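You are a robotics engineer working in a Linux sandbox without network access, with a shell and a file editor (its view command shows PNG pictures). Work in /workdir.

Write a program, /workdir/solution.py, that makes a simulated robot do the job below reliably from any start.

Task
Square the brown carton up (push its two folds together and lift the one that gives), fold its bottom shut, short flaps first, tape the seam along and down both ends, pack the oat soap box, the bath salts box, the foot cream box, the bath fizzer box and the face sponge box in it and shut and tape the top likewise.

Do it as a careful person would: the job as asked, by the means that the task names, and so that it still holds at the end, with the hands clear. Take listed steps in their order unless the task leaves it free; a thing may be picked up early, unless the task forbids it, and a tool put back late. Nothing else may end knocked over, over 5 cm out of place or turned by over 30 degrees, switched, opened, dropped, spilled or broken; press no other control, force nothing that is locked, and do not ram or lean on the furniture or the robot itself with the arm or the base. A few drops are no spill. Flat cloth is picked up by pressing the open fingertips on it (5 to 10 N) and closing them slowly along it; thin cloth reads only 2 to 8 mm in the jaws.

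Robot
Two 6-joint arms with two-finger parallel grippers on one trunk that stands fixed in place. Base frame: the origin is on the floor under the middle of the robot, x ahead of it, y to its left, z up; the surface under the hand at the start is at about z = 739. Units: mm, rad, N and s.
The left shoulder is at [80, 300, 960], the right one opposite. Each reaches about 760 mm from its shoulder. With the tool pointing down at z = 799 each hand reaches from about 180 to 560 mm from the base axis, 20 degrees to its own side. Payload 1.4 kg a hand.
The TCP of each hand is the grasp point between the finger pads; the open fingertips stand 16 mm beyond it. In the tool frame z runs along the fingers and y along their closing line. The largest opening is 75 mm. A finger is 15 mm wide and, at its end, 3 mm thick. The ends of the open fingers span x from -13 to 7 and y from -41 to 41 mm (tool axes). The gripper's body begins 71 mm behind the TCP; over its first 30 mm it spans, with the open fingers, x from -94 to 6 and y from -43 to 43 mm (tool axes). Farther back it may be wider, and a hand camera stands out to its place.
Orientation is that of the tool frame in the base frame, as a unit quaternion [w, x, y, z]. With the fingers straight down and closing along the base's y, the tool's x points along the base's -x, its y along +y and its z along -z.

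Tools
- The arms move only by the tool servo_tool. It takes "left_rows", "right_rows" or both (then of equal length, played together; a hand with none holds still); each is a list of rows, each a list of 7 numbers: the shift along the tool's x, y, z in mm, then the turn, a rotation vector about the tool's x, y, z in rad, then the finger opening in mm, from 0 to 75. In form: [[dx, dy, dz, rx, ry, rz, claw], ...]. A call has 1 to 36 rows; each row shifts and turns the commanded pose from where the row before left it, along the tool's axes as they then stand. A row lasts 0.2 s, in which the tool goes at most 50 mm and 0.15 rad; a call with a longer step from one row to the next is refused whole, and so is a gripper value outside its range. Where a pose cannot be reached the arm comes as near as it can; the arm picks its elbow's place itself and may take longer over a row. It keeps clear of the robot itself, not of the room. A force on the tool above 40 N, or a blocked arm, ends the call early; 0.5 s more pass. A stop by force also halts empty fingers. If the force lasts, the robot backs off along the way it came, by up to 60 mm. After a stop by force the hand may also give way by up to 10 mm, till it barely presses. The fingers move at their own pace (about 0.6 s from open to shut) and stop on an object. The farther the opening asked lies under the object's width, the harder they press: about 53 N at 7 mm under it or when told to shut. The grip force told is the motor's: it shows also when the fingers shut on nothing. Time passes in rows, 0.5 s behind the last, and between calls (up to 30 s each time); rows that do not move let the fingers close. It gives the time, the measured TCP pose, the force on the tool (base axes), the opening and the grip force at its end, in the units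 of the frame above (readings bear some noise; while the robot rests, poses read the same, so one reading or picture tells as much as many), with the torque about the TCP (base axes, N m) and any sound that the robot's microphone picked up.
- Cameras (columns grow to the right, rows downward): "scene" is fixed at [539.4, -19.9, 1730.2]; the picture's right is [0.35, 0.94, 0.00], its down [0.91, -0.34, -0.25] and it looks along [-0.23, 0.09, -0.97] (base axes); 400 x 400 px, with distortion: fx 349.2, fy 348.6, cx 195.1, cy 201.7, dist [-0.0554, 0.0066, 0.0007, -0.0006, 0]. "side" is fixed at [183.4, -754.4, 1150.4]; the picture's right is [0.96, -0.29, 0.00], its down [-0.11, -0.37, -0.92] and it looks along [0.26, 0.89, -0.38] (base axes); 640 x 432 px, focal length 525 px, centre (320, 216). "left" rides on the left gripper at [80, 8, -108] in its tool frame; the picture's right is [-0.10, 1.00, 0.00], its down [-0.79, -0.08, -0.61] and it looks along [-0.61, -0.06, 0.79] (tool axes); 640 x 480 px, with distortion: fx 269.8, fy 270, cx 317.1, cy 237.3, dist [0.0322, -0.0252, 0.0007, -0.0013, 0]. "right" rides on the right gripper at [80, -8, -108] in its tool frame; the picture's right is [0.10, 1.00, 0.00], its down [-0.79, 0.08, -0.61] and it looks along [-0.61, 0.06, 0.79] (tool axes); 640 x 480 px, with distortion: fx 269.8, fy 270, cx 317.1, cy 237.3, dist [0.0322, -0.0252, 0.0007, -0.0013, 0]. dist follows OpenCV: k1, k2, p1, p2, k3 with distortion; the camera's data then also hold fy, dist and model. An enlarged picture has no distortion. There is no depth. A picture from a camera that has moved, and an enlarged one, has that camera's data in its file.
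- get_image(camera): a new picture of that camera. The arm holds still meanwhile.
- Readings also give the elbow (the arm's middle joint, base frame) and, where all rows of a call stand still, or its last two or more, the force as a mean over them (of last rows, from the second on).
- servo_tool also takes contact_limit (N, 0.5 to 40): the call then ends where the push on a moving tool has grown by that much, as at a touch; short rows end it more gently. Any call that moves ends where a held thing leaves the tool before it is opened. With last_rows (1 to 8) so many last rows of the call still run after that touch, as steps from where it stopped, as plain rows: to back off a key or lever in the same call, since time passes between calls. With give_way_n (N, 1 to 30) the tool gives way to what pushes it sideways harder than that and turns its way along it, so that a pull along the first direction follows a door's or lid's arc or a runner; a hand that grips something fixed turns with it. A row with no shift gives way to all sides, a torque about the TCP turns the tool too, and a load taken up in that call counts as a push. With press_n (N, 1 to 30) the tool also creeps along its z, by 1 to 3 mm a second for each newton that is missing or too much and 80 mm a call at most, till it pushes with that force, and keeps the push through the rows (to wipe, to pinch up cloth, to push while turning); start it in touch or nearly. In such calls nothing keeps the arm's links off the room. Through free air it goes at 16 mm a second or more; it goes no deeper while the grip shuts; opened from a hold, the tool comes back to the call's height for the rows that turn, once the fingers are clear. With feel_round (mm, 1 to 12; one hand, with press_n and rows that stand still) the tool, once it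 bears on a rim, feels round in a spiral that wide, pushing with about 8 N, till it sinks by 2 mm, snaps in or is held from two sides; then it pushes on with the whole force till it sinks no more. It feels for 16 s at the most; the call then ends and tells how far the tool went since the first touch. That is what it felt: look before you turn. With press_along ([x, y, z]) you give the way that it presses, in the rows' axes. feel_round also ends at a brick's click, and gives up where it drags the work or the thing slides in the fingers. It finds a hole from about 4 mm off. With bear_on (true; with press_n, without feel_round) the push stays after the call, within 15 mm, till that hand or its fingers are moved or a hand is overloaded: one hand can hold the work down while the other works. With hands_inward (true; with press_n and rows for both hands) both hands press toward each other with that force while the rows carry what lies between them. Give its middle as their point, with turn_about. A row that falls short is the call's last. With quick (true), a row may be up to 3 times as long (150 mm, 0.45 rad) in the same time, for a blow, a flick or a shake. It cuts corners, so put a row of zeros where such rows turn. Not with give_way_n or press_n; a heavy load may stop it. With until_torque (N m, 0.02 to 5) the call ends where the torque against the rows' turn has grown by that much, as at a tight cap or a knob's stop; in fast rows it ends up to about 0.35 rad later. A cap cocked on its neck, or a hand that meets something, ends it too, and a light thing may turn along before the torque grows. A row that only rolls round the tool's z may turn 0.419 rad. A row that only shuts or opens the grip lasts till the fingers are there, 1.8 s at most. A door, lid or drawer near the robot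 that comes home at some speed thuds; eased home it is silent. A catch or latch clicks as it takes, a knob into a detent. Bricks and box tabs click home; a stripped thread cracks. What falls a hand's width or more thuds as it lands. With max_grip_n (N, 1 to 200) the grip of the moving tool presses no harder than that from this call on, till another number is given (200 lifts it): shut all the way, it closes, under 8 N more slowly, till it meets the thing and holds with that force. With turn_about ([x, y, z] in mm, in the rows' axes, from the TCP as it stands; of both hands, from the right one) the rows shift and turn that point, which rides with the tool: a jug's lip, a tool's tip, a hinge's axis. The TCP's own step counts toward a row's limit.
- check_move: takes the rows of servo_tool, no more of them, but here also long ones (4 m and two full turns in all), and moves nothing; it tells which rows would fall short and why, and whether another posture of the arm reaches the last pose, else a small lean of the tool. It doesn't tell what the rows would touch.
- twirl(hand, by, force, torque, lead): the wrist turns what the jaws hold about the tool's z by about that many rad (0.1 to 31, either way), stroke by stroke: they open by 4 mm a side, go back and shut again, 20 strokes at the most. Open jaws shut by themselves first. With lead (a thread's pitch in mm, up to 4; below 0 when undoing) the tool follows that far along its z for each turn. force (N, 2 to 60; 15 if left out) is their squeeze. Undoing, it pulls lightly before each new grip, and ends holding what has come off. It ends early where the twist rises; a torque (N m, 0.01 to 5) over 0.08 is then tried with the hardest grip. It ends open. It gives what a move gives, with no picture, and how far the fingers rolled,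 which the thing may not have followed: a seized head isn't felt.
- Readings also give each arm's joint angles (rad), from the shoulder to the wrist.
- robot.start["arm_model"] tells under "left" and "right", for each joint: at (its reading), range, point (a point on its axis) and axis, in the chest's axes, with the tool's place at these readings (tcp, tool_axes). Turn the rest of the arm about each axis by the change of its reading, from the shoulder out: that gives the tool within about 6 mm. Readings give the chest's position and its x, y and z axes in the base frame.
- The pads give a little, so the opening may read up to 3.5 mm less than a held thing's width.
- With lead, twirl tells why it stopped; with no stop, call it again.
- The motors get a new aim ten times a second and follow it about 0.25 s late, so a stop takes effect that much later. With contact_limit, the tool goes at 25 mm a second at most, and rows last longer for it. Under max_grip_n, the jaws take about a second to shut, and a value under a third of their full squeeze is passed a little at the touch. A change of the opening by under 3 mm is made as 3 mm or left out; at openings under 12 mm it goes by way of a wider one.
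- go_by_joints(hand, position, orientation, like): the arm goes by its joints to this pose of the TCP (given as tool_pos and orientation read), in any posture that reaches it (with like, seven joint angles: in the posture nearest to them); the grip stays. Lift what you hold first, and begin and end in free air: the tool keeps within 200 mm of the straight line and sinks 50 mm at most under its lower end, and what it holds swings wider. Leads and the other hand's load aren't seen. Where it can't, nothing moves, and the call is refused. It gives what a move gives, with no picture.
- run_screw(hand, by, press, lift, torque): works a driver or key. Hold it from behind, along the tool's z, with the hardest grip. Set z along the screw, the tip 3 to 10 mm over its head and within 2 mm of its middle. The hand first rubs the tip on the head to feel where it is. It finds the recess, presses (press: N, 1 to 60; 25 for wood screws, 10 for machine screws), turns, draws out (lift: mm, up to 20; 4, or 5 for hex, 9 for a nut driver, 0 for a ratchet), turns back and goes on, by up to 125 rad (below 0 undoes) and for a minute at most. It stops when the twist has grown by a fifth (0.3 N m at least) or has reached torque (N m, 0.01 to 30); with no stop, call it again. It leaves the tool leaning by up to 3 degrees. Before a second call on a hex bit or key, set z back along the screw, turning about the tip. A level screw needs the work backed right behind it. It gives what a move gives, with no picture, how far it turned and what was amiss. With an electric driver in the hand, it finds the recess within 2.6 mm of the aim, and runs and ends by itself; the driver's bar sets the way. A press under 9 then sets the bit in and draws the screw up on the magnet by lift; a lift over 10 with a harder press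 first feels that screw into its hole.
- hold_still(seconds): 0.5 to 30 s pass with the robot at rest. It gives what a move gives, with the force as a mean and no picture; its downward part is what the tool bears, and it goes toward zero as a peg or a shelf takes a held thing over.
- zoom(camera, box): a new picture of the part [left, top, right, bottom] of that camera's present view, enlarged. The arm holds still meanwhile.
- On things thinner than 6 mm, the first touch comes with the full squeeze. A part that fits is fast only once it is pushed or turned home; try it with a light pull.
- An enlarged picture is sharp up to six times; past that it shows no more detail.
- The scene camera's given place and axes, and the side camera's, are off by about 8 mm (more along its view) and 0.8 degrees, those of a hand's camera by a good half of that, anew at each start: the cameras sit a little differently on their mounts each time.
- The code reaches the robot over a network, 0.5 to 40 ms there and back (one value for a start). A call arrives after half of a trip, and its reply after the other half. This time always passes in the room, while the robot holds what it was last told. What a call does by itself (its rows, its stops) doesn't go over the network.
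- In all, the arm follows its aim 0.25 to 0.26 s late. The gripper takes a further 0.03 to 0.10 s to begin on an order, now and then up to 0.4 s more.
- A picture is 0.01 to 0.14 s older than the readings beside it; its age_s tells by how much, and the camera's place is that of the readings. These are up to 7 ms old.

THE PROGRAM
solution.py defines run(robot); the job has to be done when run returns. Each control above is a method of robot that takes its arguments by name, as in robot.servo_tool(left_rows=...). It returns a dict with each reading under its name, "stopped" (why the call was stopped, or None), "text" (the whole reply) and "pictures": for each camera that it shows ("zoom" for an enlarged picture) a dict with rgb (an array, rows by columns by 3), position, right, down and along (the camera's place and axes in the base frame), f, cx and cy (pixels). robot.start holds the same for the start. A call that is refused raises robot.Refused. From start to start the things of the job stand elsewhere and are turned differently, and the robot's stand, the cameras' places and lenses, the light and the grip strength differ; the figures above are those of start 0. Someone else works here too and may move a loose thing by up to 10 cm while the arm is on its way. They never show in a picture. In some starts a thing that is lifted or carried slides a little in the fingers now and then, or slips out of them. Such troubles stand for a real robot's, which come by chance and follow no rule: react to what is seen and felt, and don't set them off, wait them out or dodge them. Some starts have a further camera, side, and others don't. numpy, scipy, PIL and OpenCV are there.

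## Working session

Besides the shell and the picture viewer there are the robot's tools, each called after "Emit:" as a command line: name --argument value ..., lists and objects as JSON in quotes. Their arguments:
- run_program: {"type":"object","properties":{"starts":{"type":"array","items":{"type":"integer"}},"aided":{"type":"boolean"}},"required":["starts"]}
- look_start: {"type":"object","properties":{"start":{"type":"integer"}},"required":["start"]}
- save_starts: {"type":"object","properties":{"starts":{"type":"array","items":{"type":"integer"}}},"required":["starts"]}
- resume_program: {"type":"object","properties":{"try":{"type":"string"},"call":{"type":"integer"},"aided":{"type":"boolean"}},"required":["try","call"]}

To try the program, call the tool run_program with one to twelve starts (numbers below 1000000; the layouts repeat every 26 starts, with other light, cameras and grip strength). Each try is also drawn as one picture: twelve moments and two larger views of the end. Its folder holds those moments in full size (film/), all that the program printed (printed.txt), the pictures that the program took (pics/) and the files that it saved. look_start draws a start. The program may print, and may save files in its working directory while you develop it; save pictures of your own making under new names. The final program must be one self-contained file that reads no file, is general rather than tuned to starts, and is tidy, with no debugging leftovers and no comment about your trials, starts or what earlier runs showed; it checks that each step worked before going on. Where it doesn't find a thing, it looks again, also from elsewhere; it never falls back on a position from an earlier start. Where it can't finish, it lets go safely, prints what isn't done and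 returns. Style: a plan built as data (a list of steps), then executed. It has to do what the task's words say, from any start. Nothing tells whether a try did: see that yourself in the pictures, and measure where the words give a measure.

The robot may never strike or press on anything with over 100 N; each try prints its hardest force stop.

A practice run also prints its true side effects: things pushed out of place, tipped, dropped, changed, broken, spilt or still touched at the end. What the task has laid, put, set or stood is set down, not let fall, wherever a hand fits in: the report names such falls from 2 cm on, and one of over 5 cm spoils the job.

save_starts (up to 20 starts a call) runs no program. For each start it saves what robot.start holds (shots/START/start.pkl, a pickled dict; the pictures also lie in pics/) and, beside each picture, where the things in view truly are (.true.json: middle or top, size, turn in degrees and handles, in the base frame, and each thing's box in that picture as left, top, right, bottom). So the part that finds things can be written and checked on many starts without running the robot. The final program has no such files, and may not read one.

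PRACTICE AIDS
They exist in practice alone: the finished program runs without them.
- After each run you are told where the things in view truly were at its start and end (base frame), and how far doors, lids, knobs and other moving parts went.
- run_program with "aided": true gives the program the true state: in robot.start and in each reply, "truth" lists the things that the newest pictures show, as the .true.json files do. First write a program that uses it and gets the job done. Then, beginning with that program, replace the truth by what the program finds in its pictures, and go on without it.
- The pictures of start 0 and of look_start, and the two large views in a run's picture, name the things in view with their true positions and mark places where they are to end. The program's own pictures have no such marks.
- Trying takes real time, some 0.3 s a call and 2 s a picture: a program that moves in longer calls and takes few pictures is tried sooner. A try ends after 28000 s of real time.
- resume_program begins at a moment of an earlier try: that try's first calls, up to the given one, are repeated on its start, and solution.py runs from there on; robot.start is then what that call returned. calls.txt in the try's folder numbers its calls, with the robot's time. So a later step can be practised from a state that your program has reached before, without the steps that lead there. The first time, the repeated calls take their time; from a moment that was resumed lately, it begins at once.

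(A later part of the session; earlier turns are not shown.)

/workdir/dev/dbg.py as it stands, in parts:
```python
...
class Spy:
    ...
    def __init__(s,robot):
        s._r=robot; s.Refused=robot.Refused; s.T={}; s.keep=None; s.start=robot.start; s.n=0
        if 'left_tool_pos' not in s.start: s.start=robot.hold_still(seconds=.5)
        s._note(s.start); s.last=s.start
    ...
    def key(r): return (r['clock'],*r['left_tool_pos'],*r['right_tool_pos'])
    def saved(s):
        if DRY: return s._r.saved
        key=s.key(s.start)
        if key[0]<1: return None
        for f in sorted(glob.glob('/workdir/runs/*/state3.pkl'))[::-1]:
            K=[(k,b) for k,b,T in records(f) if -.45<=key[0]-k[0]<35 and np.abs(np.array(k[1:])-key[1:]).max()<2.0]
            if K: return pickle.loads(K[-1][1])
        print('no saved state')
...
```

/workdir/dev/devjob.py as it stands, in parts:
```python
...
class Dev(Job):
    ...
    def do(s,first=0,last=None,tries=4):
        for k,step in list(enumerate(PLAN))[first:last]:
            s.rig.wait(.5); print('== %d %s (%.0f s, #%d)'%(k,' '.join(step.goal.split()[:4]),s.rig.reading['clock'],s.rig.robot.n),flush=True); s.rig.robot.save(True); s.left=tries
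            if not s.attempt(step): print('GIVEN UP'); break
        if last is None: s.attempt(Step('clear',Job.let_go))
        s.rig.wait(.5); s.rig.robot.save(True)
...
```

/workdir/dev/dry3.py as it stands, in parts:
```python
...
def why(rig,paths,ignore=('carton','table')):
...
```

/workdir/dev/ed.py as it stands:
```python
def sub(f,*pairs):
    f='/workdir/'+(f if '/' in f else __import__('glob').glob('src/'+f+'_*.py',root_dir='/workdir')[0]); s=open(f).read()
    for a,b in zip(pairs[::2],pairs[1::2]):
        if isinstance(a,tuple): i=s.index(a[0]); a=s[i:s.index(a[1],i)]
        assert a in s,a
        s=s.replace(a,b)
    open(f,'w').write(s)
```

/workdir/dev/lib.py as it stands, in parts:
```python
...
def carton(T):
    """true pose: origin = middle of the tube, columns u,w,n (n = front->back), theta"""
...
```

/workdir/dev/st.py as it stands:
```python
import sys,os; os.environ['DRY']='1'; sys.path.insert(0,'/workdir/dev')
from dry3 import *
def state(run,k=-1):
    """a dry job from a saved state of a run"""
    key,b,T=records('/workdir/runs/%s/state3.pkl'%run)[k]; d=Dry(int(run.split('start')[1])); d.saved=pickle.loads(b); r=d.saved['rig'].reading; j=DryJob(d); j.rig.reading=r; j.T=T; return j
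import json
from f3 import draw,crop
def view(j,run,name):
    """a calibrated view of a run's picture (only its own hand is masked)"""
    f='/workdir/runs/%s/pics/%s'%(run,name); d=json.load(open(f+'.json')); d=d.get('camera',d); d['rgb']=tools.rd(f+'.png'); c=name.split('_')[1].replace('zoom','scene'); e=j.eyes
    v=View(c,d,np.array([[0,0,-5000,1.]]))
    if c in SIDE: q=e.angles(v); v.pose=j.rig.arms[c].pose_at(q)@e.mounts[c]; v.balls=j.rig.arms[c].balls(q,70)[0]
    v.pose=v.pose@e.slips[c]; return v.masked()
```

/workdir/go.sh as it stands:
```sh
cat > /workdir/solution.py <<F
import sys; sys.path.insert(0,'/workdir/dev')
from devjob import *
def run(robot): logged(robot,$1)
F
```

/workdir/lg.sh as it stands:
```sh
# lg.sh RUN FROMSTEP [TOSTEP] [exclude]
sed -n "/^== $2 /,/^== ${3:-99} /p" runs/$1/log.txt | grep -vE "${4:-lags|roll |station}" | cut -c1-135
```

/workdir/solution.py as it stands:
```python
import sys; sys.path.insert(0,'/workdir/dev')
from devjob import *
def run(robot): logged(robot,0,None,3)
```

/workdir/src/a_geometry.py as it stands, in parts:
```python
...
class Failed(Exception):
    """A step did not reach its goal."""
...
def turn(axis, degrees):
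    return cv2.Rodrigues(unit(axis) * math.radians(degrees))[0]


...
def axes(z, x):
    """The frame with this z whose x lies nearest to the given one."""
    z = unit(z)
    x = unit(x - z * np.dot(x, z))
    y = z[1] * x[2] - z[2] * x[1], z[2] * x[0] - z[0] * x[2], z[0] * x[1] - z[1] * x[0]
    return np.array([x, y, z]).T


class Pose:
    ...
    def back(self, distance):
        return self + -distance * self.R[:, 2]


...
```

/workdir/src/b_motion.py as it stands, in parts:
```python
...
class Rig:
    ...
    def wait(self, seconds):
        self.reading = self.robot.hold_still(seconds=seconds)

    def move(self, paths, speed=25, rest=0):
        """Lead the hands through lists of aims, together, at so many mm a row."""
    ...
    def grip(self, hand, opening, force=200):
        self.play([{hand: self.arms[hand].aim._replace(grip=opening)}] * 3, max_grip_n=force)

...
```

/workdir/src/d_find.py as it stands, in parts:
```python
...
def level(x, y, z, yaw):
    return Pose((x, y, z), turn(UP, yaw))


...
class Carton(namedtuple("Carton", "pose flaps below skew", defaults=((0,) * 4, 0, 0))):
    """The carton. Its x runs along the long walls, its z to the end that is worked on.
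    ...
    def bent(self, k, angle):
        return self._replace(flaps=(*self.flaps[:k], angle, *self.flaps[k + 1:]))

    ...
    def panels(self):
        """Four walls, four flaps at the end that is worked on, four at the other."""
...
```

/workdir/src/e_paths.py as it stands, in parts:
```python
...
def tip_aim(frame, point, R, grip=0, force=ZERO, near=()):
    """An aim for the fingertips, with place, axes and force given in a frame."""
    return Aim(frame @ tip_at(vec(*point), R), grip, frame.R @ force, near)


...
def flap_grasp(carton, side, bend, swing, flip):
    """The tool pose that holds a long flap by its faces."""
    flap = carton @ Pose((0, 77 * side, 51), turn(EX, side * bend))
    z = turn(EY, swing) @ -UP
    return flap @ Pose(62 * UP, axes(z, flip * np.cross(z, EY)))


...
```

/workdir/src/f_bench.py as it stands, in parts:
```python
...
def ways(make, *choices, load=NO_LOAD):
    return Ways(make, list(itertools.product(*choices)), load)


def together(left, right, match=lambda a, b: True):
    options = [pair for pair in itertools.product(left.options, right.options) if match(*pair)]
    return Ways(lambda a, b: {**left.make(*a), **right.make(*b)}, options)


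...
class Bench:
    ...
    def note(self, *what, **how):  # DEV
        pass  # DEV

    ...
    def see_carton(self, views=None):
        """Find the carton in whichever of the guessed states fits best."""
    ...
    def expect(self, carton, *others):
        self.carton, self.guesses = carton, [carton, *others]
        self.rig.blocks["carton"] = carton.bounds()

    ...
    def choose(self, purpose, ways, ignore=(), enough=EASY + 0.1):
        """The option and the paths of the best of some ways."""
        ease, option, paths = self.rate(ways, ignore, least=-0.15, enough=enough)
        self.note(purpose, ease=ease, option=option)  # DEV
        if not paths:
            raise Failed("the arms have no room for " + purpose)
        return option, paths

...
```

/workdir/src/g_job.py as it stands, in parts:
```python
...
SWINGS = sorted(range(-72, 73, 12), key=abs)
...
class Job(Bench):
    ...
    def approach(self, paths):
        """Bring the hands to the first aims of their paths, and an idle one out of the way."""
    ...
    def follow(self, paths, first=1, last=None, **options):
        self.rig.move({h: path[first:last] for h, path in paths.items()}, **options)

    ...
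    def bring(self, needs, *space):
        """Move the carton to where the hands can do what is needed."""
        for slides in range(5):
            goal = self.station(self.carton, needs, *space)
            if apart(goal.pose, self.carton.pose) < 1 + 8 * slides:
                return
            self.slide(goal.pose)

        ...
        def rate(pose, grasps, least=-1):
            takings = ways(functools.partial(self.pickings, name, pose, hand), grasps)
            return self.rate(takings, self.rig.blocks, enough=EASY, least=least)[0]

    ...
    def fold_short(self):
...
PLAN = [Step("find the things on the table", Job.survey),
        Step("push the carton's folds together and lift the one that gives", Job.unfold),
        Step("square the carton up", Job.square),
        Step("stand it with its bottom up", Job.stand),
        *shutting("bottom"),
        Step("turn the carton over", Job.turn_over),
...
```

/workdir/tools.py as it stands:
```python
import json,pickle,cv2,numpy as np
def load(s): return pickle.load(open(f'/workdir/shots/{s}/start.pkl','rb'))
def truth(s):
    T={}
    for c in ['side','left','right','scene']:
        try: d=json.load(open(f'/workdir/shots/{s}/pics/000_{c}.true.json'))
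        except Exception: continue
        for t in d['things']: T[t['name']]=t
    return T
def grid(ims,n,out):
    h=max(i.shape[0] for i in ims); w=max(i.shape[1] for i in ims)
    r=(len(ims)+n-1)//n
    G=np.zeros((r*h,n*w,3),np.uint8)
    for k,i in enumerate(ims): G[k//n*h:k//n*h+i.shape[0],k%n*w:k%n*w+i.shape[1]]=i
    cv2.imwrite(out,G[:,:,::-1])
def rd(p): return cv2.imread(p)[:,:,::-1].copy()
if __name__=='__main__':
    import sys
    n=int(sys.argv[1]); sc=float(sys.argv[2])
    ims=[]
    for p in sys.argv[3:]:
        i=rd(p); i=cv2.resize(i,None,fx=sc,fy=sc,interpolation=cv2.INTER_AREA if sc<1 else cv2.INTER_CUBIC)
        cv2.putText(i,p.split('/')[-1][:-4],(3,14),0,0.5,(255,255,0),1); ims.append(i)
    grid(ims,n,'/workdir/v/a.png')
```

```bash
cd /workdir && cat > at.sh <<'E'
# at.sh RUN STEP : call number to resume from
t=$(grep "^== $2 " runs/$1/log.txt | sed 's/.*(\([0-9]*\) s.*/\1/'); awk -v t=$t '$4=="hold_still" && $2>t-1.2 && $2<t+1.2 {n=$1} END {print n}' runs/$1/calls.txt
E
for s in 15 22 24; do sh at.sh 085_start$s 4; done; sh at.sh 085_start18 7; sh go.sh "4,6,3"
```

```text
151
89
160
580
```

Emit:
resume_program --try "085_start15" --call 151 --aided true

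```text
start 15: the program ran to its end; ended at 550 s after 79 calls; force stops 0; side effects: none; picture: runs/086_start15/film.png
truly, at the start (base frame, mm): brown carton middle [437.0, -17.0, 740.0], turned -82.0 degrees; oat soap box middle [320.0, 330.0, 761.0], turned -66.0 degrees; brown carton inside top [393.0, -23.0, 816.0], turned -82.0 degrees; bath salts box middle [402.0, 368.0, 764.0], turned -61.0 degrees; foot cream box middle [404.0, 261.0, 761.0], turned -152.0 degrees; bath fizzer box middle [397.0, 169.0, 765.0], turned -158.0 degrees; face sponge box middle [477.0, 210.0, 760.0], turned -149.0 degrees; gift tray middle [397.0, 274.0, 744.0], turned -154.0 degrees; brown carton left bottom flap middle [349.0, 6.0, 746.0], turned to 0.0 degrees (shut 90.0, open 0.0); brown carton front bottom flap middle [349.0, -29.0, 740.0], turned to 0.0 degrees (shut 90.0, open 0.0); brown carton back bottom flap middle [369.0, -177.0, 749.0], turned to 0.0 degrees (shut 90.0, open 0.0); brown carton left wall middle [433.0, 18.0, 746.0], turned to 2.0 degrees (shut 90.0, open 0.0); brown carton right bottom flap middle [378.0, -212.0, 742.0], turned to -0.0 degrees (shut 90.0, open 0.0); brown carton back wall middle [457.0, -166.0, 749.0], turned to 178.0 degrees (shut 90.0, open 0.0); brown carton right wall middle [462.0, -201.0, 742.0], turned to 2.0 degrees (shut 90.0, open 0.0); brown carton left top flap middle [517.0, 29.0, 746.0], turned to 0.0 degrees (shut 90.0, open 0.0)
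truly, at the end (base frame, mm): brown carton middle [321.0, -16.0, 864.0], turned -64.0 degrees; oat soap box middle [322.0, 352.0, 761.0], turned -69.0 degrees; brown carton inside top [390.0, 18.0, 909.0], turned -64.0 degrees; bath salts box middle [406.0, 385.0, 764.0], turned -64.0 degrees; foot cream box middle [402.0, 278.0, 761.0], turned -155.0 degrees; bath fizzer box middle [392.0, 191.0, 765.0], turned -165.0 degrees; face sponge box middle [473.0, 223.0, 760.0], turned -152.0 degrees; brown carton front bottom flap middle [320.0, -17.0, 953.0], turned to -1.7 degrees (shut 90.0, open 0.0); brown carton left bottom flap middle [348.0, 72.0, 949.0], turned to 7.0 degrees (shut 90.0, open 0.0); brown carton left wall middle [349.0, 76.0, 864.0], turned to 56.8 degrees (shut 90.0, open 0.0); brown carton back bottom flap middle [477.0, -31.0, 953.0], turned to -5.6 degrees (shut 90.0, open 0.0); brown carton right bottom flap middle [446.0, -123.0, 949.0], turned to 2.2 degrees (shut 90.0, open 0.0); brown carton left top flap middle [349.0, 76.0, 780.0], turned to -0.0 degrees (shut 90.0, open 0.0); brown carton front top flap middle [321.0, -16.0, 776.0], turned to 0.2 degrees (shut 90.0, open 0.0); brown carton back wall middle [473.0, -32.0, 864.0], turned to 123.2 degrees (shut 90.0, open 0.0); brown carton right wall middle [446.0, -125.0, 864.0], turned to 56.8 degrees (shut 90.0, open 0.0)
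truly, parts that move: brown carton left bottom flap turns from 90 (shut) to 0 (open) degrees: 0 at the start, 0 to 17 on the way, 7 at the end; brown carton front bottom flap turns from 90 (shut) to 0 (open) degrees: 0 at the start, -14.3 to 0.3 on the way, -1.7 at the end; brown carton back bottom flap turns from 90 (shut) to 0 (open) degrees: 0 at the start, -15.9 to 0.3 on the way, -5.6 at the end; brown carton left wall turns from 90 (shut) to 0 (open) degrees: 2 at the start, 2 to 135 on the way, 56.8 at the end; brown carton right bottom flap turns from 90 (shut) to 0 (open) degrees: -0 at the start, -0 to 13.6 on the way, 2.2 at the end; brown carton back wall turns from 90 (shut) to 0 (open) degrees: 178 at the start, 45 to 178 on the way, 123.2 at the end; brown carton right wall turns from 90 (shut) to 0 (open) degrees: 2 at the start, 2 to 135 on the way, 56.8 at the end; brown carton left top flap turns from 90 (shut) to 0 (open) degrees: 0 at the start, 0 to 0 on the way, -0 at the end
[4] the carton is not to be seen
[4] the carton is not to be seen
[4] the carton is not to be seen
[4] STOPPED
last step 4
```

```bash
cd /workdir && sh lg.sh 086_start15 4 5 xxx | head -14; ls runs/086_start15/pics | grep png | head -12 | tr '\n' ' '; python3 tools.py 3 0.9 $(ls runs/086_start15/pics/*.png | head -6)
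```

```text
== 4 fold the short bottom (346 s, #1)
  station 0.16 (406 -28.9 78.8 0) 
  the short flaps 0.16 ((15 0) (15 0)) 
  bracing the carton 0.60 (0 10 45) 
#5 first L e[-3 15 -3] F[-3  4  6] w0 R e[-3 -6 -3] F[ 0 -2  1] w0 c[390 -60 866] az113 w-88 th56.2 kb-6 fb-4 lb10
#9 second L e[-5 18 -6] F[0 3 4] w0 R e[  0 -16  -3] F[-2 -3  8] w0 c[407 -31 864] az115 w-89 th29.2 kb-11 fb-11 lb14 rb14 rt-1
#11 in L e[ 1 20  5] F[-1  2  8] w0 R e[10  1 28] F[-3 -2 17] w0 c[413 -29 864] az115 w-89 th29.2 kb-12 fb-14 lb17 rb9 ft-7
   saw carton NOTHING 38
   saw carton NOTHING 43
   saw carton NOTHING 43
fold the short bottom flaps in: the carton is not to be seen
  tips [ 42.7 169.7 122.6] [-274.5  106.7  114.7] [592, 387]
#30 L e[-2  2 -3] F[ 0 -1  1] w75 R e[0 3 5] F[0 0 0] w75 c[397 -24 864] az116 w-89 th56.8 kb-6 fb-2 lb7 rb2
   saw carton NOTHING 39
189_scene.png 193_scene.png 195_scene.png 202_zoom.png 203_left.png 204_right.png 208_zoom.png 209_left.png 210_right.png 213_zoom.png 214_left.png 215_right.png 
```

View /workdir/v/a.png

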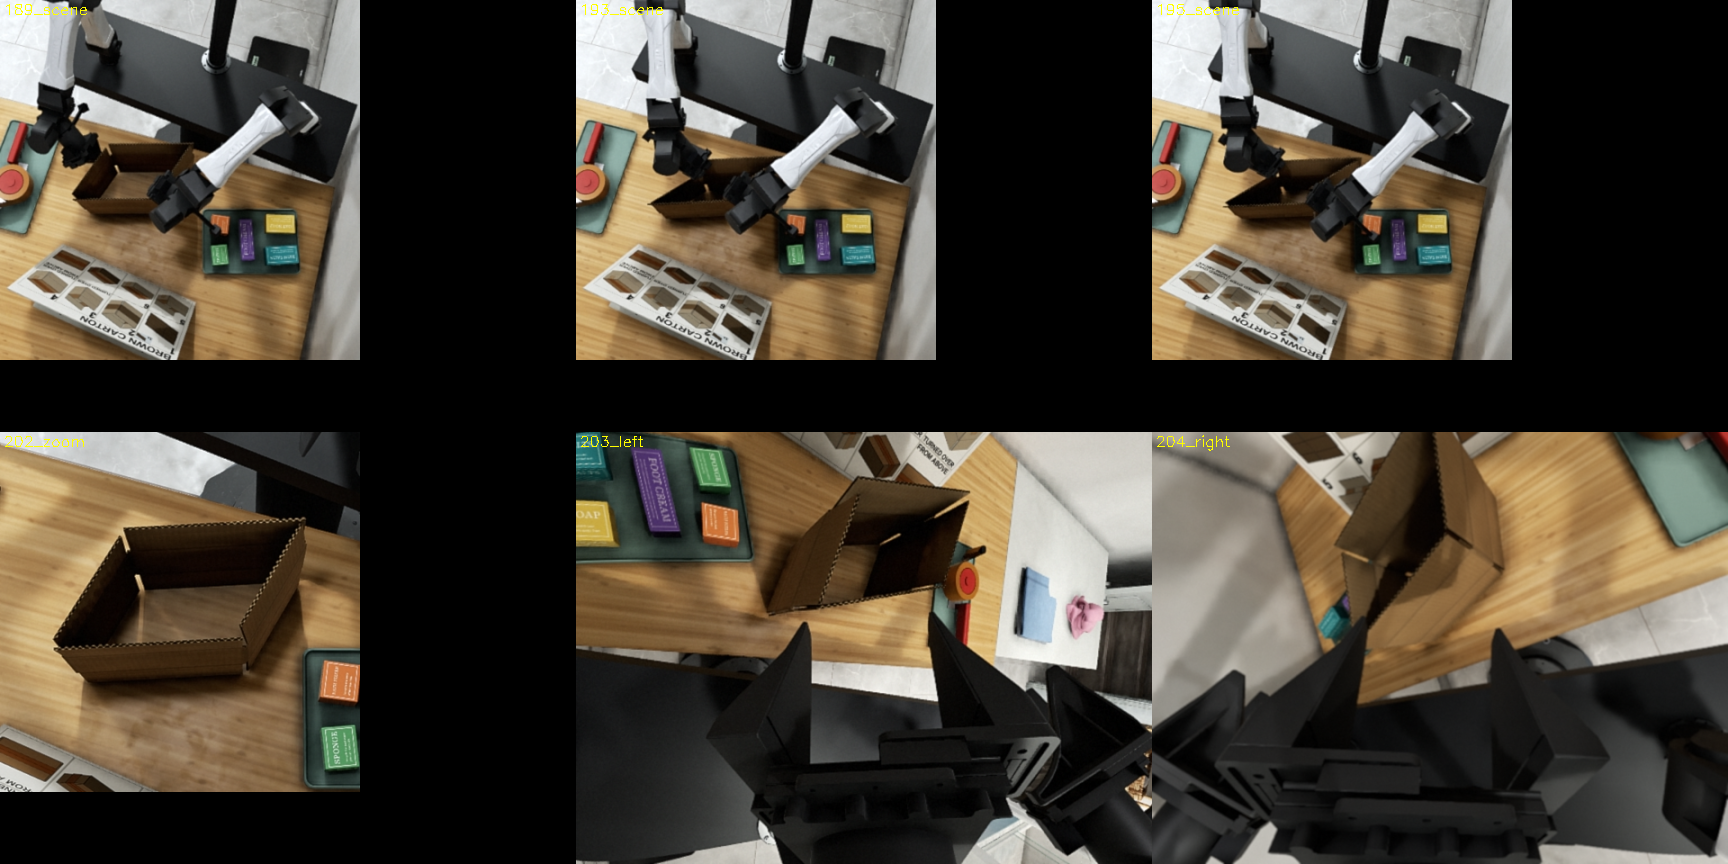

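```bash
cd /workdir && for d in runs/08[2345]_start* runs/07*_start*; do [ -f $d/log.txt ] && grep -q "^== 4 " $d/log.txt && { echo -n "$(basename $d): "; grep -E "^#[0-9]+ over" $d/log.txt | grep -oE "th[0-9.]+" | tr '\n' ' '; grep -B1 -E "^== [34] " $d/log.txt | grep saw | grep -oE "sk[-0-9.]+" | tr '\n' ' '; sed -n '/^== 4 /,/^== 5 /p' $d/log.txt | grep -E "^#[0-9]+ in" | head -1 | grep -oE "(th|lb|rb)[-0-9.]+" | tr '\n' ' '; echo; }; done
```

```text
083_start1: th135.0 sk-1.1 sk-2.3 sk-1.3 sk-0.8 th92.1 lb143 rb146 
083_start13: th135.0 sk-0.9 sk-2.3 sk1.1 sk1.3 th92.4 lb142 rb146 
083_start16: th135.0 sk-0.9 sk-2.3 sk-0.0 sk0.2 th88.5 lb146 rb145 
083_start17: th135.0 sk-2.1 sk-2.3 sk3.6 sk4.1 th87.9 lb9 rb77 
085_start15: th135.0 sk-2.4 sk-2.3 sk2.3 sk9.3 th81.2 lb54 rb15 
085_start18: th135.0 sk0.3 sk-2.3 sk1.3 sk1.8 th84.8 lb60 rb58 
085_start22: th135.0 sk-1.3 sk-2.2 sk0.1 sk0.2 th89.4 lb14 rb72 
085_start24: th135.0 sk-1.6 sk-2.2 sk-1.6 sk-0.7 th93.1 lb55 rb128 
```

```bash
cd /workdir && python3 - <<'E'
import sys; sys.path.insert(0,'dev')
from ed import sub
sub('e',('def flap_grasp','def standing'),'''def flap_grasp(hinge, bend, swing, flip):
    """The tool pose that holds a flap by its faces; its hinge runs along x, with y into the carton."""
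    z = turn(EY, swing) @ -UP
    return hinge @ Pose(ZERO, turn(EX, -bend)) @ Pose(62 * UP, axes(z, flip * np.cross(z, EY)))


''',
'flap_grasp(pose, -1, bend, swing, flip)','flap_grasp(pose @ Pose((0, -77, 51)), bend, swing, flip)',
('def short_folding','def ridge'),'''def creasing(carton, side, hand, swing, flip, along):
    """Pinch a short flap and turn it in, which breaks its crease with no push on the carton."""
    hinge, start = carton.pose @ level(112 * side, 0, 47, 90 * side) @ Pose(along * EX), carton.flaps[1 - side]
    near = [panel for k, panel in enumerate(carton.panels()[4:8]) if k != 1 - side]

    def aim(bend, grip, off=0):
        pose = flap_grasp(hinge, bend, swing, flip)
        return Aim(pose.back(off / 2) + hinge.R @ (0, off * sin(bend), off * cos(bend)), grip, ZERO, near)

    return {hand: [aim(start, 50, 40), aim(start, 50), aim(start, 0), aim(30, 0), aim(56, 0), aim(35, 0),
                   aim(35, 40), aim(35, 40, 40)]}


def short_folding(carton, hand, ahead, twist):
    """The fingertips press a creased short flap far in."""
    s, path, near = SIDE[hand], [], Carton(carton.pose).panels()[5:8:2]
    for angle in np.maximum((45, 60, 80, 100, 120, 140), carton.flaps[1 - s] + 15):
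        lean = np.interp(angle, (12, 62), (5, 36))
        z = np.tan(np.radians([-s * lean, -np.interp(angle, (30, 100), (ahead, 0)), -45]))
        out, normal = vec(-s * sin(angle), 0, cos(angle)), vec(s * cos(angle), 0, sin(angle))
        point = vec(110 * s, 0, -4) + np.interp(angle, (30, 60), (47, 55)) * out + 6 * normal
        path.append(tip_aim(carton.top, point, turn(UP, twist) @ axes(z, s * EX), 0, -6 * normal, near))
    return {hand: [Aim(path[0].pose + carton.pose.R @ (40 * s, 0, 25), 0), Aim(path[0].pose, 0), *path[1:]]}


''')
sub('g',('def bracings','def long_foldings'),'''def creasings(carton, side):
    return ways(functools.partial(creasing, carton, side), SIDE, SWINGS, (1, -1), (0, 25, -25))


def short_foldings(carton):
    """The ways to crease each flap, and to press them with each hand alone and with both together."""
    one = functools.cache(functools.partial(short_folding, carton))
    left, right = (ways(functools.partial(one, h), (15, 30, 0, 40), (0, 15 * s, 30 * s)) for h, s in SIDE.items())
    return [left, right, *(creasings(carton, s) for s in (1, -1) if carton.flaps[1 - s] < 20), together(left, right)]


''',
('    def fold_short','    def fold_long'),'''    def fold_short(self):
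        self.bring(short_foldings)
        for side in (1, -1):
            if self.carton.flaps[1 - side] < 20:
                (hand, *_), paths = self.choose("a short flap", creasings(self.carton, side))
                self.approach(paths)
                try:
                    self.follow(paths, 1, 3, speed=14, rest=3)
                    self.follow(paths, 3, 5, speed=12, rest=10)
                    self.note("creased", snap=None)  # DEV
                    self.follow(paths, 5, 6, speed=12)
                finally:
                    self.rig.grip(hand, 40)
                self.follow(paths, 6, speed=14)
                self.expect(self.carton.bent(1 - side, 30))
                self.see_carton()
        if min(self.carton.flaps[::2]) < 20:
            raise Failed("a short flap has not been creased")
        self.bring(short_foldings)
        _, paths = self.choose("the short flaps", short_foldings(self.carton)[-1])
        self.approach(paths)
        self.follow(paths, speed=10)
        self.note("in", snap=None)  # DEV
        self.rig.wait(15)
        self.rig.move({h: [Aim(aim.pose, 0) for aim in path[-2:1:-1]] for h, path in paths.items()}, 15)
        self.expect(self.carton._replace(flaps=(90, 0, 90, 0)))
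        self.rig.move({h: Aim(arm.aim.pose + 60 * UP, 0) for h, arm in self.rig.arms.items()})
        self.see_carton()
        if min(self.carton.flaps[::2]) < 81:
            raise Failed("a short flap does not stay down")

''')
E
cat > /tmp/t.py <<'E'
import sys; sys.path.insert(0,'/workdir/dev')
from st import *
j=state('085_start15',4); print(j.carton.pose.p,j.carton.flaps)
z=j.carton.pose.p[2]
for x in (380,440,500):
  for y in (-200,-80,40,160):
    o=''
    for az in (70,90,110):
        c=Carton(level(x,y,z,az)); t=time.time()
        for s in (1,-1):
            e,op,p=j.rate(creasings(c,s),j.rig.blocks,enough=.4); o+=' %.2f %s%d/%d/%d'%(e,op[0][0],*op[1:])
        o+=' P%.2f |'%j.rate(short_foldings(c)[-1],j.rig.blocks,enough=.4)[0]
    print(x,y,o,'%.1fs'%(time.time()-t))
E
python3 /tmp/t.py; diff <(sed -n '/def fold_short/,/def fold_long/p' old/src085/g_job.py) /dev/null
```

```text
[406.1 -28.9 864.8] (np.float64(4.433008547492701), np.float64(0.8342149827109653), np.float64(3.1901340141422887), np.float64(-0.9116780822210359))
380 -200  0.08 r24/1/25 -0.16 r-36/-1/25 P0.13 | 0.25 r24/1/25 0.23 r-24/-1/-25 P0.23 | 0.33 r24/1/25 0.32 r-24/-1/-25 P0.19 | 0.3s
380 -80  0.04 l36/1/0 -0.17 l-48/-1/25 P0.43 | -0.00 r36/1/0 0.06 r-36/-1/0 P0.41 | 0.22 r24/1/25 0.28 r-24/-1/-25 P0.40 | 0.3s
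380 40  0.21 l24/1/25 0.14 l-24/-1/-25 P0.45 | -0.14 l36/1/0 -0.00 l-36/-1/0 P0.51 | -0.07 r36/1/0 0.06 r-36/-1/0 P0.43 | 0.3s
380 160  0.37 l24/1/25 0.36 l-24/-1/-25 P0.40 | 0.18 l24/1/0 0.24 l-24/-1/-25 P0.37 | -0.26 l48/1/-25 0.03 l-24/-1/-25 P0.27 | 0.3s
440 -200  -0.00 r36/1/0 0.06 r-36/-1/0 P-0.09 | 0.21 r24/1/25 0.27 r-24/-1/-25 P0.04 | 0.33 r24/1/25 0.28 r-24/-1/-25 P0.05 | 0.3s
440 -80  -0.09 l36/1/0 -0.20 l-48/-1/25 P0.27 | -0.00 r36/1/0 0.06 r-36/-1/0 P0.49 | 0.12 r24/1/25 0.30 r-24/-1/-25 P0.40 | 0.3s
440 40  0.23 l24/1/25 -0.00 l-36/-1/0 P0.40 | 0.06 l36/1/0 -0.14 l-36/-1/0 P0.43 | -0.17 r48/1/-25 0.06 r-36/-1/0 P0.27 | 0.3s
440 160  0.36 l24/1/25 0.35 l-24/-1/-25 P0.25 | 0.20 l24/1/25 0.17 l-24/-1/-25 P0.19 | -0.16 l36/1/-25 -0.00 l-36/-1/0 P0.05 | 0.3s
500 -200  -0.08 r36/1/0 0.06 r-36/-1/0 P-0.53 | 0.02 r24/1/25 0.24 r-24/-1/-25 P-0.23 | 0.26 r24/1/25 0.10 r-24/-1/-25 P-0.13 | 0.3s
500 -80  -0.17 l48/1/-25 -0.17 r-48/-1/25 P0.03 | -0.17 r48/1/-25 0.06 r-36/-1/0 P0.19 | -0.00 r36/1/0 0.06 r-36/-1/0 P0.27 | 0.3s
500 40  0.06 l36/1/0 -0.03 l-36/-1/0 P0.27 | -0.04 l36/1/0 -0.17 l-48/-1/25 P0.26 | -0.18 r48/1/-25 -0.10 r-36/-1/0 P0.10 | 0.3s
500 160  0.14 l24/1/25 0.18 l-24/-1/-25 P0.01 | 0.16 l24/1/25 -0.00 l-36/-1/0 P-0.11 | -0.08 l36/1/0 -0.17 l-48/-1/25 P-0.49 | 0.4s
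1,15d0
<     def fold_short(self):
<         self.bring(short_foldings)
<         _, paths = self.choose("the short flaps", short_foldings(self.carton)[2])
<         self.approach(paths)
<         self.follow(paths, speed=10)
<         self.note("in", snap=None)  # DEV
<         self.rig.wait(15)
<         self.rig.move({h: [Aim(aim.pose, 0) for aim in path[-2:3:-1]] for h, path in paths.items()}, 15)
<         self.expect(self.carton._replace(flaps=(90, 0, 90, 0)))
<         self.rig.move({h: Aim(arm.aim.pose + 45 * UP, 0) for h, arm in self.rig.arms.items()})
<         self.see_carton()
<         if min(self.carton.flaps[::2]) < 81:
<             raise Failed("a short flap does not stay down")
< 
<     def fold_long(self):
```

```bash
cd /workdir && cat > /tmp/t.py <<'E'
import sys; sys.path.insert(0,'/workdir/dev')
from st import *
j=state('085_start15',4); z=j.carton.pose.p[2]
c=Carton(level(440,-60,z,80))
for s,h,sw,f in ((1,'left',1,1),(1,'right',1,1),(-1,'left',-1,-1),(-1,'right',-1,-1)):
    for w,al in ((12,25),(24,25),(36,10),(48,0),(60,-25)):
        print(s,w,al,end=''); why(j.rig,creasing(c,s,h,sw*w,f,al*sw))
E
python3 /tmp/t.py
```

```text
1 12 25    left -0.19:j3 0.06:reach 0.06:reach -0.32:reach -0.82:near0 -0.38:reach -0.38:reach -0.64:reach
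1 24 25    left 0.15:reach 0.34:reach 0.34:reach -0.12:j3 -0.56:near0 -0.18:j3 -0.18:j3 -0.38:reach
1 36 10    left 0.39:reach 0.57:reach 0.57:reach 0.18:reach -0.15:j3 0.12:reach 0.12:reach -0.13:reach
1 48 0    left 0.69:reach 0.84:reach 0.84:reach 0.33:near0 -0.25:near0 0.20:near0 0.20:near0 0.20:reach
1 60 -25    left 0.93:reach 0.63:near0 0.63:near0 0.37:near0 -0.45:near0 0.31:near0 0.31:near0 0.53:reach
1 12 25    right -0.56:reach -0.37:reach -0.37:reach 0.43:reach 0.30:near0 0.56:reach 0.56:reach 0.52:reach
1 24 25    right -0.37:reach -0.19:reach -0.19:reach 0.64:reach 0.37:near0 0.65:near0 0.65:near0 0.76:reach
1 36 10    right -0.20:reach -0.03:reach -0.03:reach 0.69:near0 0.19:near0 0.48:near0 0.48:near0 0.92:reach
1 48 0    right 0.00:reach 0.15:reach 0.15:reach 0.33:near0 -0.25:near0 0.20:near0 0.20:near0 1.04:j5
1 60 -25    right 0.20:reach 0.32:reach 0.32:reach 0.35:near0 -0.45:near0 0.26:near0 0.26:near0 0.93:near0
-1 12 25    left -0.86:reach -0.70:reach -0.70:reach 0.00:reach 0.30:near1 0.12:reach 0.12:reach 0.08:reach
-1 24 25    left -0.63:reach -0.47:reach -0.47:reach 0.26:reach 0.37:near1 0.38:reach 0.38:reach 0.36:reach
-1 36 10    left -0.43:reach -0.29:reach -0.29:reach 0.43:reach 0.19:near1 0.48:near1 0.48:near1 0.56:reach
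-1 48 0    left -0.19:reach -0.07:reach -0.07:reach 0.33:near1 -0.25:near1 0.20:near1 0.20:near1 0.75:reach
-1 60 -25    left 0.02:reach 0.10:reach 0.10:reach 0.35:near1 -0.45:near1 0.26:near1 0.26:near1 0.85:reach
-1 12 25    right 0.01:j3 0.26:j3 0.26:j3 -0.28:j3 -0.76:j3 -0.42:j3 -0.42:j3 -0.61:j3
-1 24 25    right 0.27:j3 0.50:j3 0.50:j3 0.00:j3 -0.67:j3 -0.10:j3 -0.10:j3 -0.52:j3
-1 36 10    right 0.52:j3 0.75:j3 0.75:j3 0.30:j3 -0.28:j3 0.21:j3 0.21:j3 -0.13:j3
-1 48 0    right 0.80:j3 0.98:j2 0.98:j2 0.33:near1 -0.25:near1 0.20:near1 0.20:near1 0.27:j3
-1 60 -25    right 0.89:j4 0.63:near1 0.63:near1 0.37:near1 -0.45:near1 0.31:near1 0.31:near1 0.43:j4
```

```bash
cd /workdir && python3 - <<'E'
import sys; sys.path.insert(0,'dev')
from ed import sub
sub('e',('    def aim(bend, grip, off=0):','def ridge'),'''    def aim(bend, grip, off=0):
        return Aim(flap_grasp(hinge, bend, swing, flip).back(off) + off / 3 * UP, grip, ZERO, near)

    return {hand: [aim(start, 50, 36), aim(start, 50), aim(start, 0), aim(25, 0), aim(48, 0), aim(28, 0),
                   aim(28, 40), aim(28, 40, 36)]}


def short_folding(carton, hand, ahead, twist):
    """The fingertips press a creased short flap far in."""
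    s, path, near = SIDE[hand], [], Carton(carton.pose).panels()[5:8:2]
    for angle in np.maximum((10, 35, 60, 80, 100, 120, 140), carton.flaps[1 - s] - 15):
        z = np.tan(np.radians([-s * 36, -np.interp(angle, (30, 100), (ahead, 0)), -45]))
        out, normal = vec(-s * sin(angle), 0, cos(angle)), vec(s * cos(angle), 0, sin(angle))
        path.append(tip_aim(carton.top, vec(110 * s, 0, -4) + 55 * out + 6 * normal, turn(UP, twist) @ axes(z, s * EX),
                            0, -min(6, 3 * len(path)) * normal, near))
    return {hand: [Aim(path[0].pose.back(35), 0), *path]}


''')
sub('g','(0, 25, -25))','(0, 22, -22, 44, -44))','flaps[1 - s] < 20','flaps[1 - s] < 14','flaps[1 - side] < 20','flaps[1 - side] < 14','flaps[::2]) < 20','flaps[::2]) < 14','bent(1 - side, 30)','bent(1 - side, 25)','path[-2:1:-1]','path[-2:2:-1]')
E
cat > /tmp/t.py <<'E'
import sys; sys.path.insert(0,'/workdir/dev')
from st import *
j=state('085_start15',4)
z=j.carton.pose.p[2]
for x in (380,440,500):
  for y in (-200,-80,40):
    o=''
    for az in (70,90,110):
        c=Carton(level(x,y,z,az)); t=time.time()
        for s in (1,-1):
            e,op,p=j.rate(creasings(c,s),j.rig.blocks,enough=.4); o+=' %.2f %s%d/%d'%(e,op[0][0],op[1],op[3])
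        o+=' P%.2f |'%j.rate(short_foldings(c)[-1],j.rig.blocks,enough=.4)[0]
    print(x,y,o,'%.1fs'%(time.time()-t))
E
python3 /tmp/t.py; sh go.sh "4,6,2"
```

```text
380 -200  0.35 r36/0 0.25 r-36/0 P0.17 | 0.55 r36/0 0.54 r-36/0 P0.30 | 0.56 r36/0 0.64 r-36/0 P0.28 | 0.4s
380 -80  0.18 l48/0 0.12 l-48/0 P0.51 | 0.29 r36/0 0.32 r-36/0 P0.41 | 0.56 r36/0 0.58 r-36/0 P0.40 | 0.3s
380 40  0.53 l36/0 0.43 l-36/0 P0.48 | 0.20 l36/-22 0.18 l-48/0 P0.55 | 0.18 r48/0 0.39 r-36/0 P0.55 | 0.4s
440 -200  0.26 r36/0 0.30 r-36/0 P-0.09 | 0.56 r36/0 0.57 r-36/0 P0.11 | 0.56 r36/0 0.64 r-36/0 P0.14 | 0.4s
440 -80  0.18 l48/0 0.10 r-48/22 P0.35 | 0.18 r48/0 0.40 r-36/0 P0.50 | 0.42 r36/0 0.63 r-36/0 P0.40 | 0.4s
440 40  0.58 l36/0 0.27 l-36/0 P0.41 | 0.24 l36/0 0.18 l-48/0 P0.43 | 0.18 r48/0 0.24 r-36/0 P0.40 | 0.5s
500 -200  0.18 r48/0 0.28 r-36/0 P-0.53 | 0.32 r36/0 0.60 r-36/0 P-0.16 | 0.56 r36/0 0.41 r-36/0 P-0.08 | 0.4s
500 -80  0.18 l48/0 0.09 r-48/22 P0.03 | 0.18 r48/0 0.25 r-36/0 P0.29 | 0.21 r36/0 0.39 r-36/0 P0.27 | 0.5s
500 40  0.37 l36/0 0.18 l-48/0 P0.27 | 0.18 l48/0 0.04 l-48/0 P0.38 | 0.03 r48/0 0.18 r-48/0 P0.10 | 0.5s
```

Emit:
resume_program --try "085_start15" --call 151 --aided true

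```text
start 15: the program ran to its end; ended at 608 s after 111 calls; force stops 0; side effects: none; picture: runs/087_start15/film.png
truly, at the start (base frame, mm): brown carton middle [437.0, -17.0, 740.0], turned -82.0 degrees; oat soap box middle [320.0, 330.0, 761.0], turned -66.0 degrees; brown carton inside top [393.0, -23.0, 816.0], turned -82.0 degrees; bath salts box middle [402.0, 368.0, 764.0], turned -61.0 degrees; foot cream box middle [404.0, 261.0, 761.0], turned -152.0 degrees; bath fizzer box middle [397.0, 169.0, 765.0], turned -158.0 degrees; face sponge box middle [477.0, 210.0, 760.0], turned -149.0 degrees; gift tray middle [397.0, 274.0, 744.0], turned -154.0 degrees; brown carton left bottom flap middle [349.0, 6.0, 746.0], turned to 0.0 degrees (shut 90.0, open 0.0); brown carton front bottom flap middle [349.0, -29.0, 740.0], turned to 0.0 degrees (shut 90.0, open 0.0); brown carton back bottom flap middle [369.0, -177.0, 749.0], turned to 0.0 degrees (shut 90.0, open 0.0); brown carton left wall middle [433.0, 18.0, 746.0], turned to 2.0 degrees (shut 90.0, open 0.0); brown carton right bottom flap middle [378.0, -212.0, 742.0], turned to -0.0 degrees (shut 90.0, open 0.0); brown carton back wall middle [457.0, -166.0, 749.0], turned to 178.0 degrees (shut 90.0, open 0.0); brown carton right wall middle [462.0, -201.0, 742.0], turned to 2.0 degrees (shut 90.0, open 0.0); brown carton left top flap middle [517.0, 29.0, 746.0], turned to 0.0 degrees (shut 90.0, open 0.0)
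truly, at the end (base frame, mm): brown carton middle [418.0, -146.0, 864.0], turned -49.0 degrees; oat soap box middle [322.0, 352.0, 761.0], turned -69.0 degrees; brown carton inside top [476.0, -95.0, 909.0], turned -49.0 degrees; bath salts box middle [406.0, 385.0, 764.0], turned -64.0 degrees; foot cream box middle [402.0, 278.0, 761.0], turned -155.0 degrees; bath fizzer box middle [392.0, 191.0, 765.0], turned -165.0 degrees; face sponge box middle [473.0, 223.0, 760.0], turned -152.0 degrees; brown carton front bottom flap middle [438.0, -128.0, 942.0], turned to 44.9 degrees (shut 90.0, open 0.0); brown carton left bottom flap middle [428.0, -41.0, 913.0], turned to 87.5 degrees (shut 90.0, open 0.0); brown carton left wall middle [404.0, -12.0, 864.0], turned to 88.8 degrees (shut 90.0, open 0.0); brown carton back bottom flap middle [516.0, -65.0, 942.0], turned to 44.3 degrees (shut 90.0, open 0.0); brown carton left top flap middle [404.0, -12.0, 780.0], turned to 0.0 degrees (shut 90.0, open 0.0); brown carton right bottom flap middle [525.0, -152.0, 913.0], turned to 87.5 degrees (shut 90.0, open 0.0); brown carton back wall middle [536.0, -47.0, 864.0], turned to 91.2 degrees (shut 90.0, open 0.0); gift tray middle [397.0, 292.0, 744.0], turned -157.0 degrees; brown carton right wall middle [550.0, -181.0, 864.0], turned to 88.8 degrees (shut 90.0, open 0.0)
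truly, parts that move: brown carton left bottom flap turns from 90 (shut) to 0 (open) degrees: 0 at the start, 0 to 144.4 on the way, 87.5 at the end; brown carton front bottom flap turns from 90 (shut) to 0 (open) degrees: 0 at the start, -0.8 to 58.9 on the way, 44.9 at the end; brown carton back bottom flap turns from 90 (shut) to 0 (open) degrees: 0 at the start, -2.8 to 57.9 on the way, 44.3 at the end; brown carton left wall turns from 90 (shut) to 0 (open) degrees: 2 at the start, 2 to 88.8 on the way, 88.8 at the end; brown carton right bottom flap turns from 90 (shut) to 0 (open) degrees: -0 at the start, -0 to 144.5 on the way, 87.5 at the end; brown carton back wall turns from 90 (shut) to 0 (open) degrees: 178 at the start, 91.2 to 178 on the way, 91.2 at the end; brown carton right wall turns from 90 (shut) to 0 (open) degrees: 2 at the start, 2 to 88.8 on the way, 88.8 at the end; brown carton left top flap turns from 90 (shut) to 0 (open) degrees: 0 at the start, 0 to 0 on the way, 0 at the end
last step 5
```

```bash
cd /workdir && sh lg.sh 087_start15 4 6 xxx | head -50
```

```text
== 4 fold the short bottom (346 s, #1)
  station 0.15 (421 -48.9 98.8 65) 
  slide 0.31 (421,-48/98 ([  0.   0. -22.] [1. 0. 0.] ((0 10 45) (0 10 45)))) 
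  lags  (0,0/3,4 0,-1/4,3 3,2/0,-2 3,3/0,-2 -1,1/2,-3 -1,1/0,-3 -2,1/1,-3 0,1/0,-3) 
   saw carton 408,-45 az99 sk7.7 f5,-1,-1,-2 q56 | err 0,4,1 a1.3 sk9.3 f1,0,0,-3
  station 0.25 (408 -44.9 99.6 0) 
  a short flap 0.31 (right 36 1 0) 
#21 creased R e[-1  1 -4] F[1 1 1] w3 c[416 -48 865] az102 w-89 th85.8 kb-3 lb46
   saw carton 416,-51 az102 sk4.4 f24,-1,-1,-1 q56 | err -1,1,1 a0.2 sk4.3 f22,-1,0,-3
  a short flap 0.53 (right -36 -1 0) 
#34 creased R e[-2  1 -1] F[-1  0  1] w3 c[414 -51 864] az104 w-89 th88.2 kb-3 lb22 rb47
   saw carton 414,-50 az104 sk2.0 f24,-1,26,-1 q59 | err 0,1,1 a0.8 sk2.2 f22,-1,23,-3
  station 0.25 (414 -49.8 105 0) 
  the short flaps 0.46 ((15 0) (15 -15)) 
#46 in L e[-7  5 -2] F[ 2 -4  6] w0 R e[-3 -9 -1] F[-2  4  6] w0 c[414 -49 864] az104 w-90 th87.7 kb-3 lb144 rb144
   saw carton 414,-48 az104 sk2.4 f86,-1,90,-2 q62 | err -1,1,1 a0.5 sk2.3 f87,-1,87,-3
== 5 fold the long bottom (473 s, #56)
  station 0.13 (459 -148 133 166) 
  slide 0.28 (436,-98/124 ([  0.   0. -22.] [1. 0. 0.] ((0 10 45) (0 40 55)))) 
  lags  (0,-1/3,4 2,-3/1,3 0,1/5,0 -1,2/4,-1 -4,-1/3,-3 -1,1/0,-1 -1,1/1,-1 0,1/1,-1 0,1/1,-1) 
   saw carton 438,-94 az125 sk3.0 f84,-1,89,-2 q64 | err -1,3,1 a0.0 sk2.6 f87,-1,87,-3
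  station 0.10 (468 -94.4 133 46) 
  slide 0.28 (468,-94/133 ([  0.   0. -22.] [-0. -1. -0.] ((0 55 55) (75 10 30)))) 
  lags  (0,-1/4,3 0,-1/5,2 3,0/0,0 4,1/-2,0 2,2/-1,-3 2,3/0,-2 2,3/0,-3) 
   saw carton 467,-96 az132 sk2.6 f85,-2,89,-2 q63 | err -1,3,1 a0.6 sk2.6 f87,-1,87,-3
  station 0.18 (467 -96 132 0) 
  a long flap 0.48 (0 left ([-0.1  0.9 -0.5] 65.1 -1.1)) 
#91 long L e[2 2 3] F[-1  1 -1] w0 c[469 -98 864] az131 w-89 th87.9 kb-3 fb59 lb89 rb87 ft2
   saw carton 468,-95 az132 sk2.7 f87,46,89,-2 q66 | err 0,3,1 a0.5 sk2.4 f88,45,87,-3
  a long flap 0.26 (80 left ([ 0.5 -0.7 -0.5] 61.3 1.18)) 
#102 long L e[ 3 -1  8] F[ 0  0 -1] w0 c[478 -97 864] az130 w-89 th88.7 kb58 fb45 lb88 rb88 kt1
   saw carton 476,-94 az131 sk1.6 f86,45,88,46 q66 | err -1,2,1 a-0.1 sk1.2 f88,45,88,44
```

```bash
cd /workdir && python3 - <<'E'
import sys; sys.path.insert(0,'dev')
from ed import sub
sub('dev/dbg.py',"            if K: return pickle.loads(K[-1][1])","""            if K:
                s.step=min((abs(int(t)-key[0]),int(k)) for k,t in re.findall(r'== (\\d+) .*\\((\\d+) s',open(f.replace('state3.pkl','log.txt')).read()))[1]
                return pickle.loads(K[-1][1])""","s.keep=None;","s.keep=None; s.step=0;")
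sub('dev/devjob.py',"        for k,step in list(enumerate(PLAN))[first:last]:","        first=first or s.rig.robot.step\n        if last and last<0: last=first-last\n        for k,step in list(enumerate(PLAN))[first:last]:")
E
sh go.sh "0,None,3"; sh at.sh 085_start22 15; sh at.sh 085_start18 7
```

```text
843
580
```

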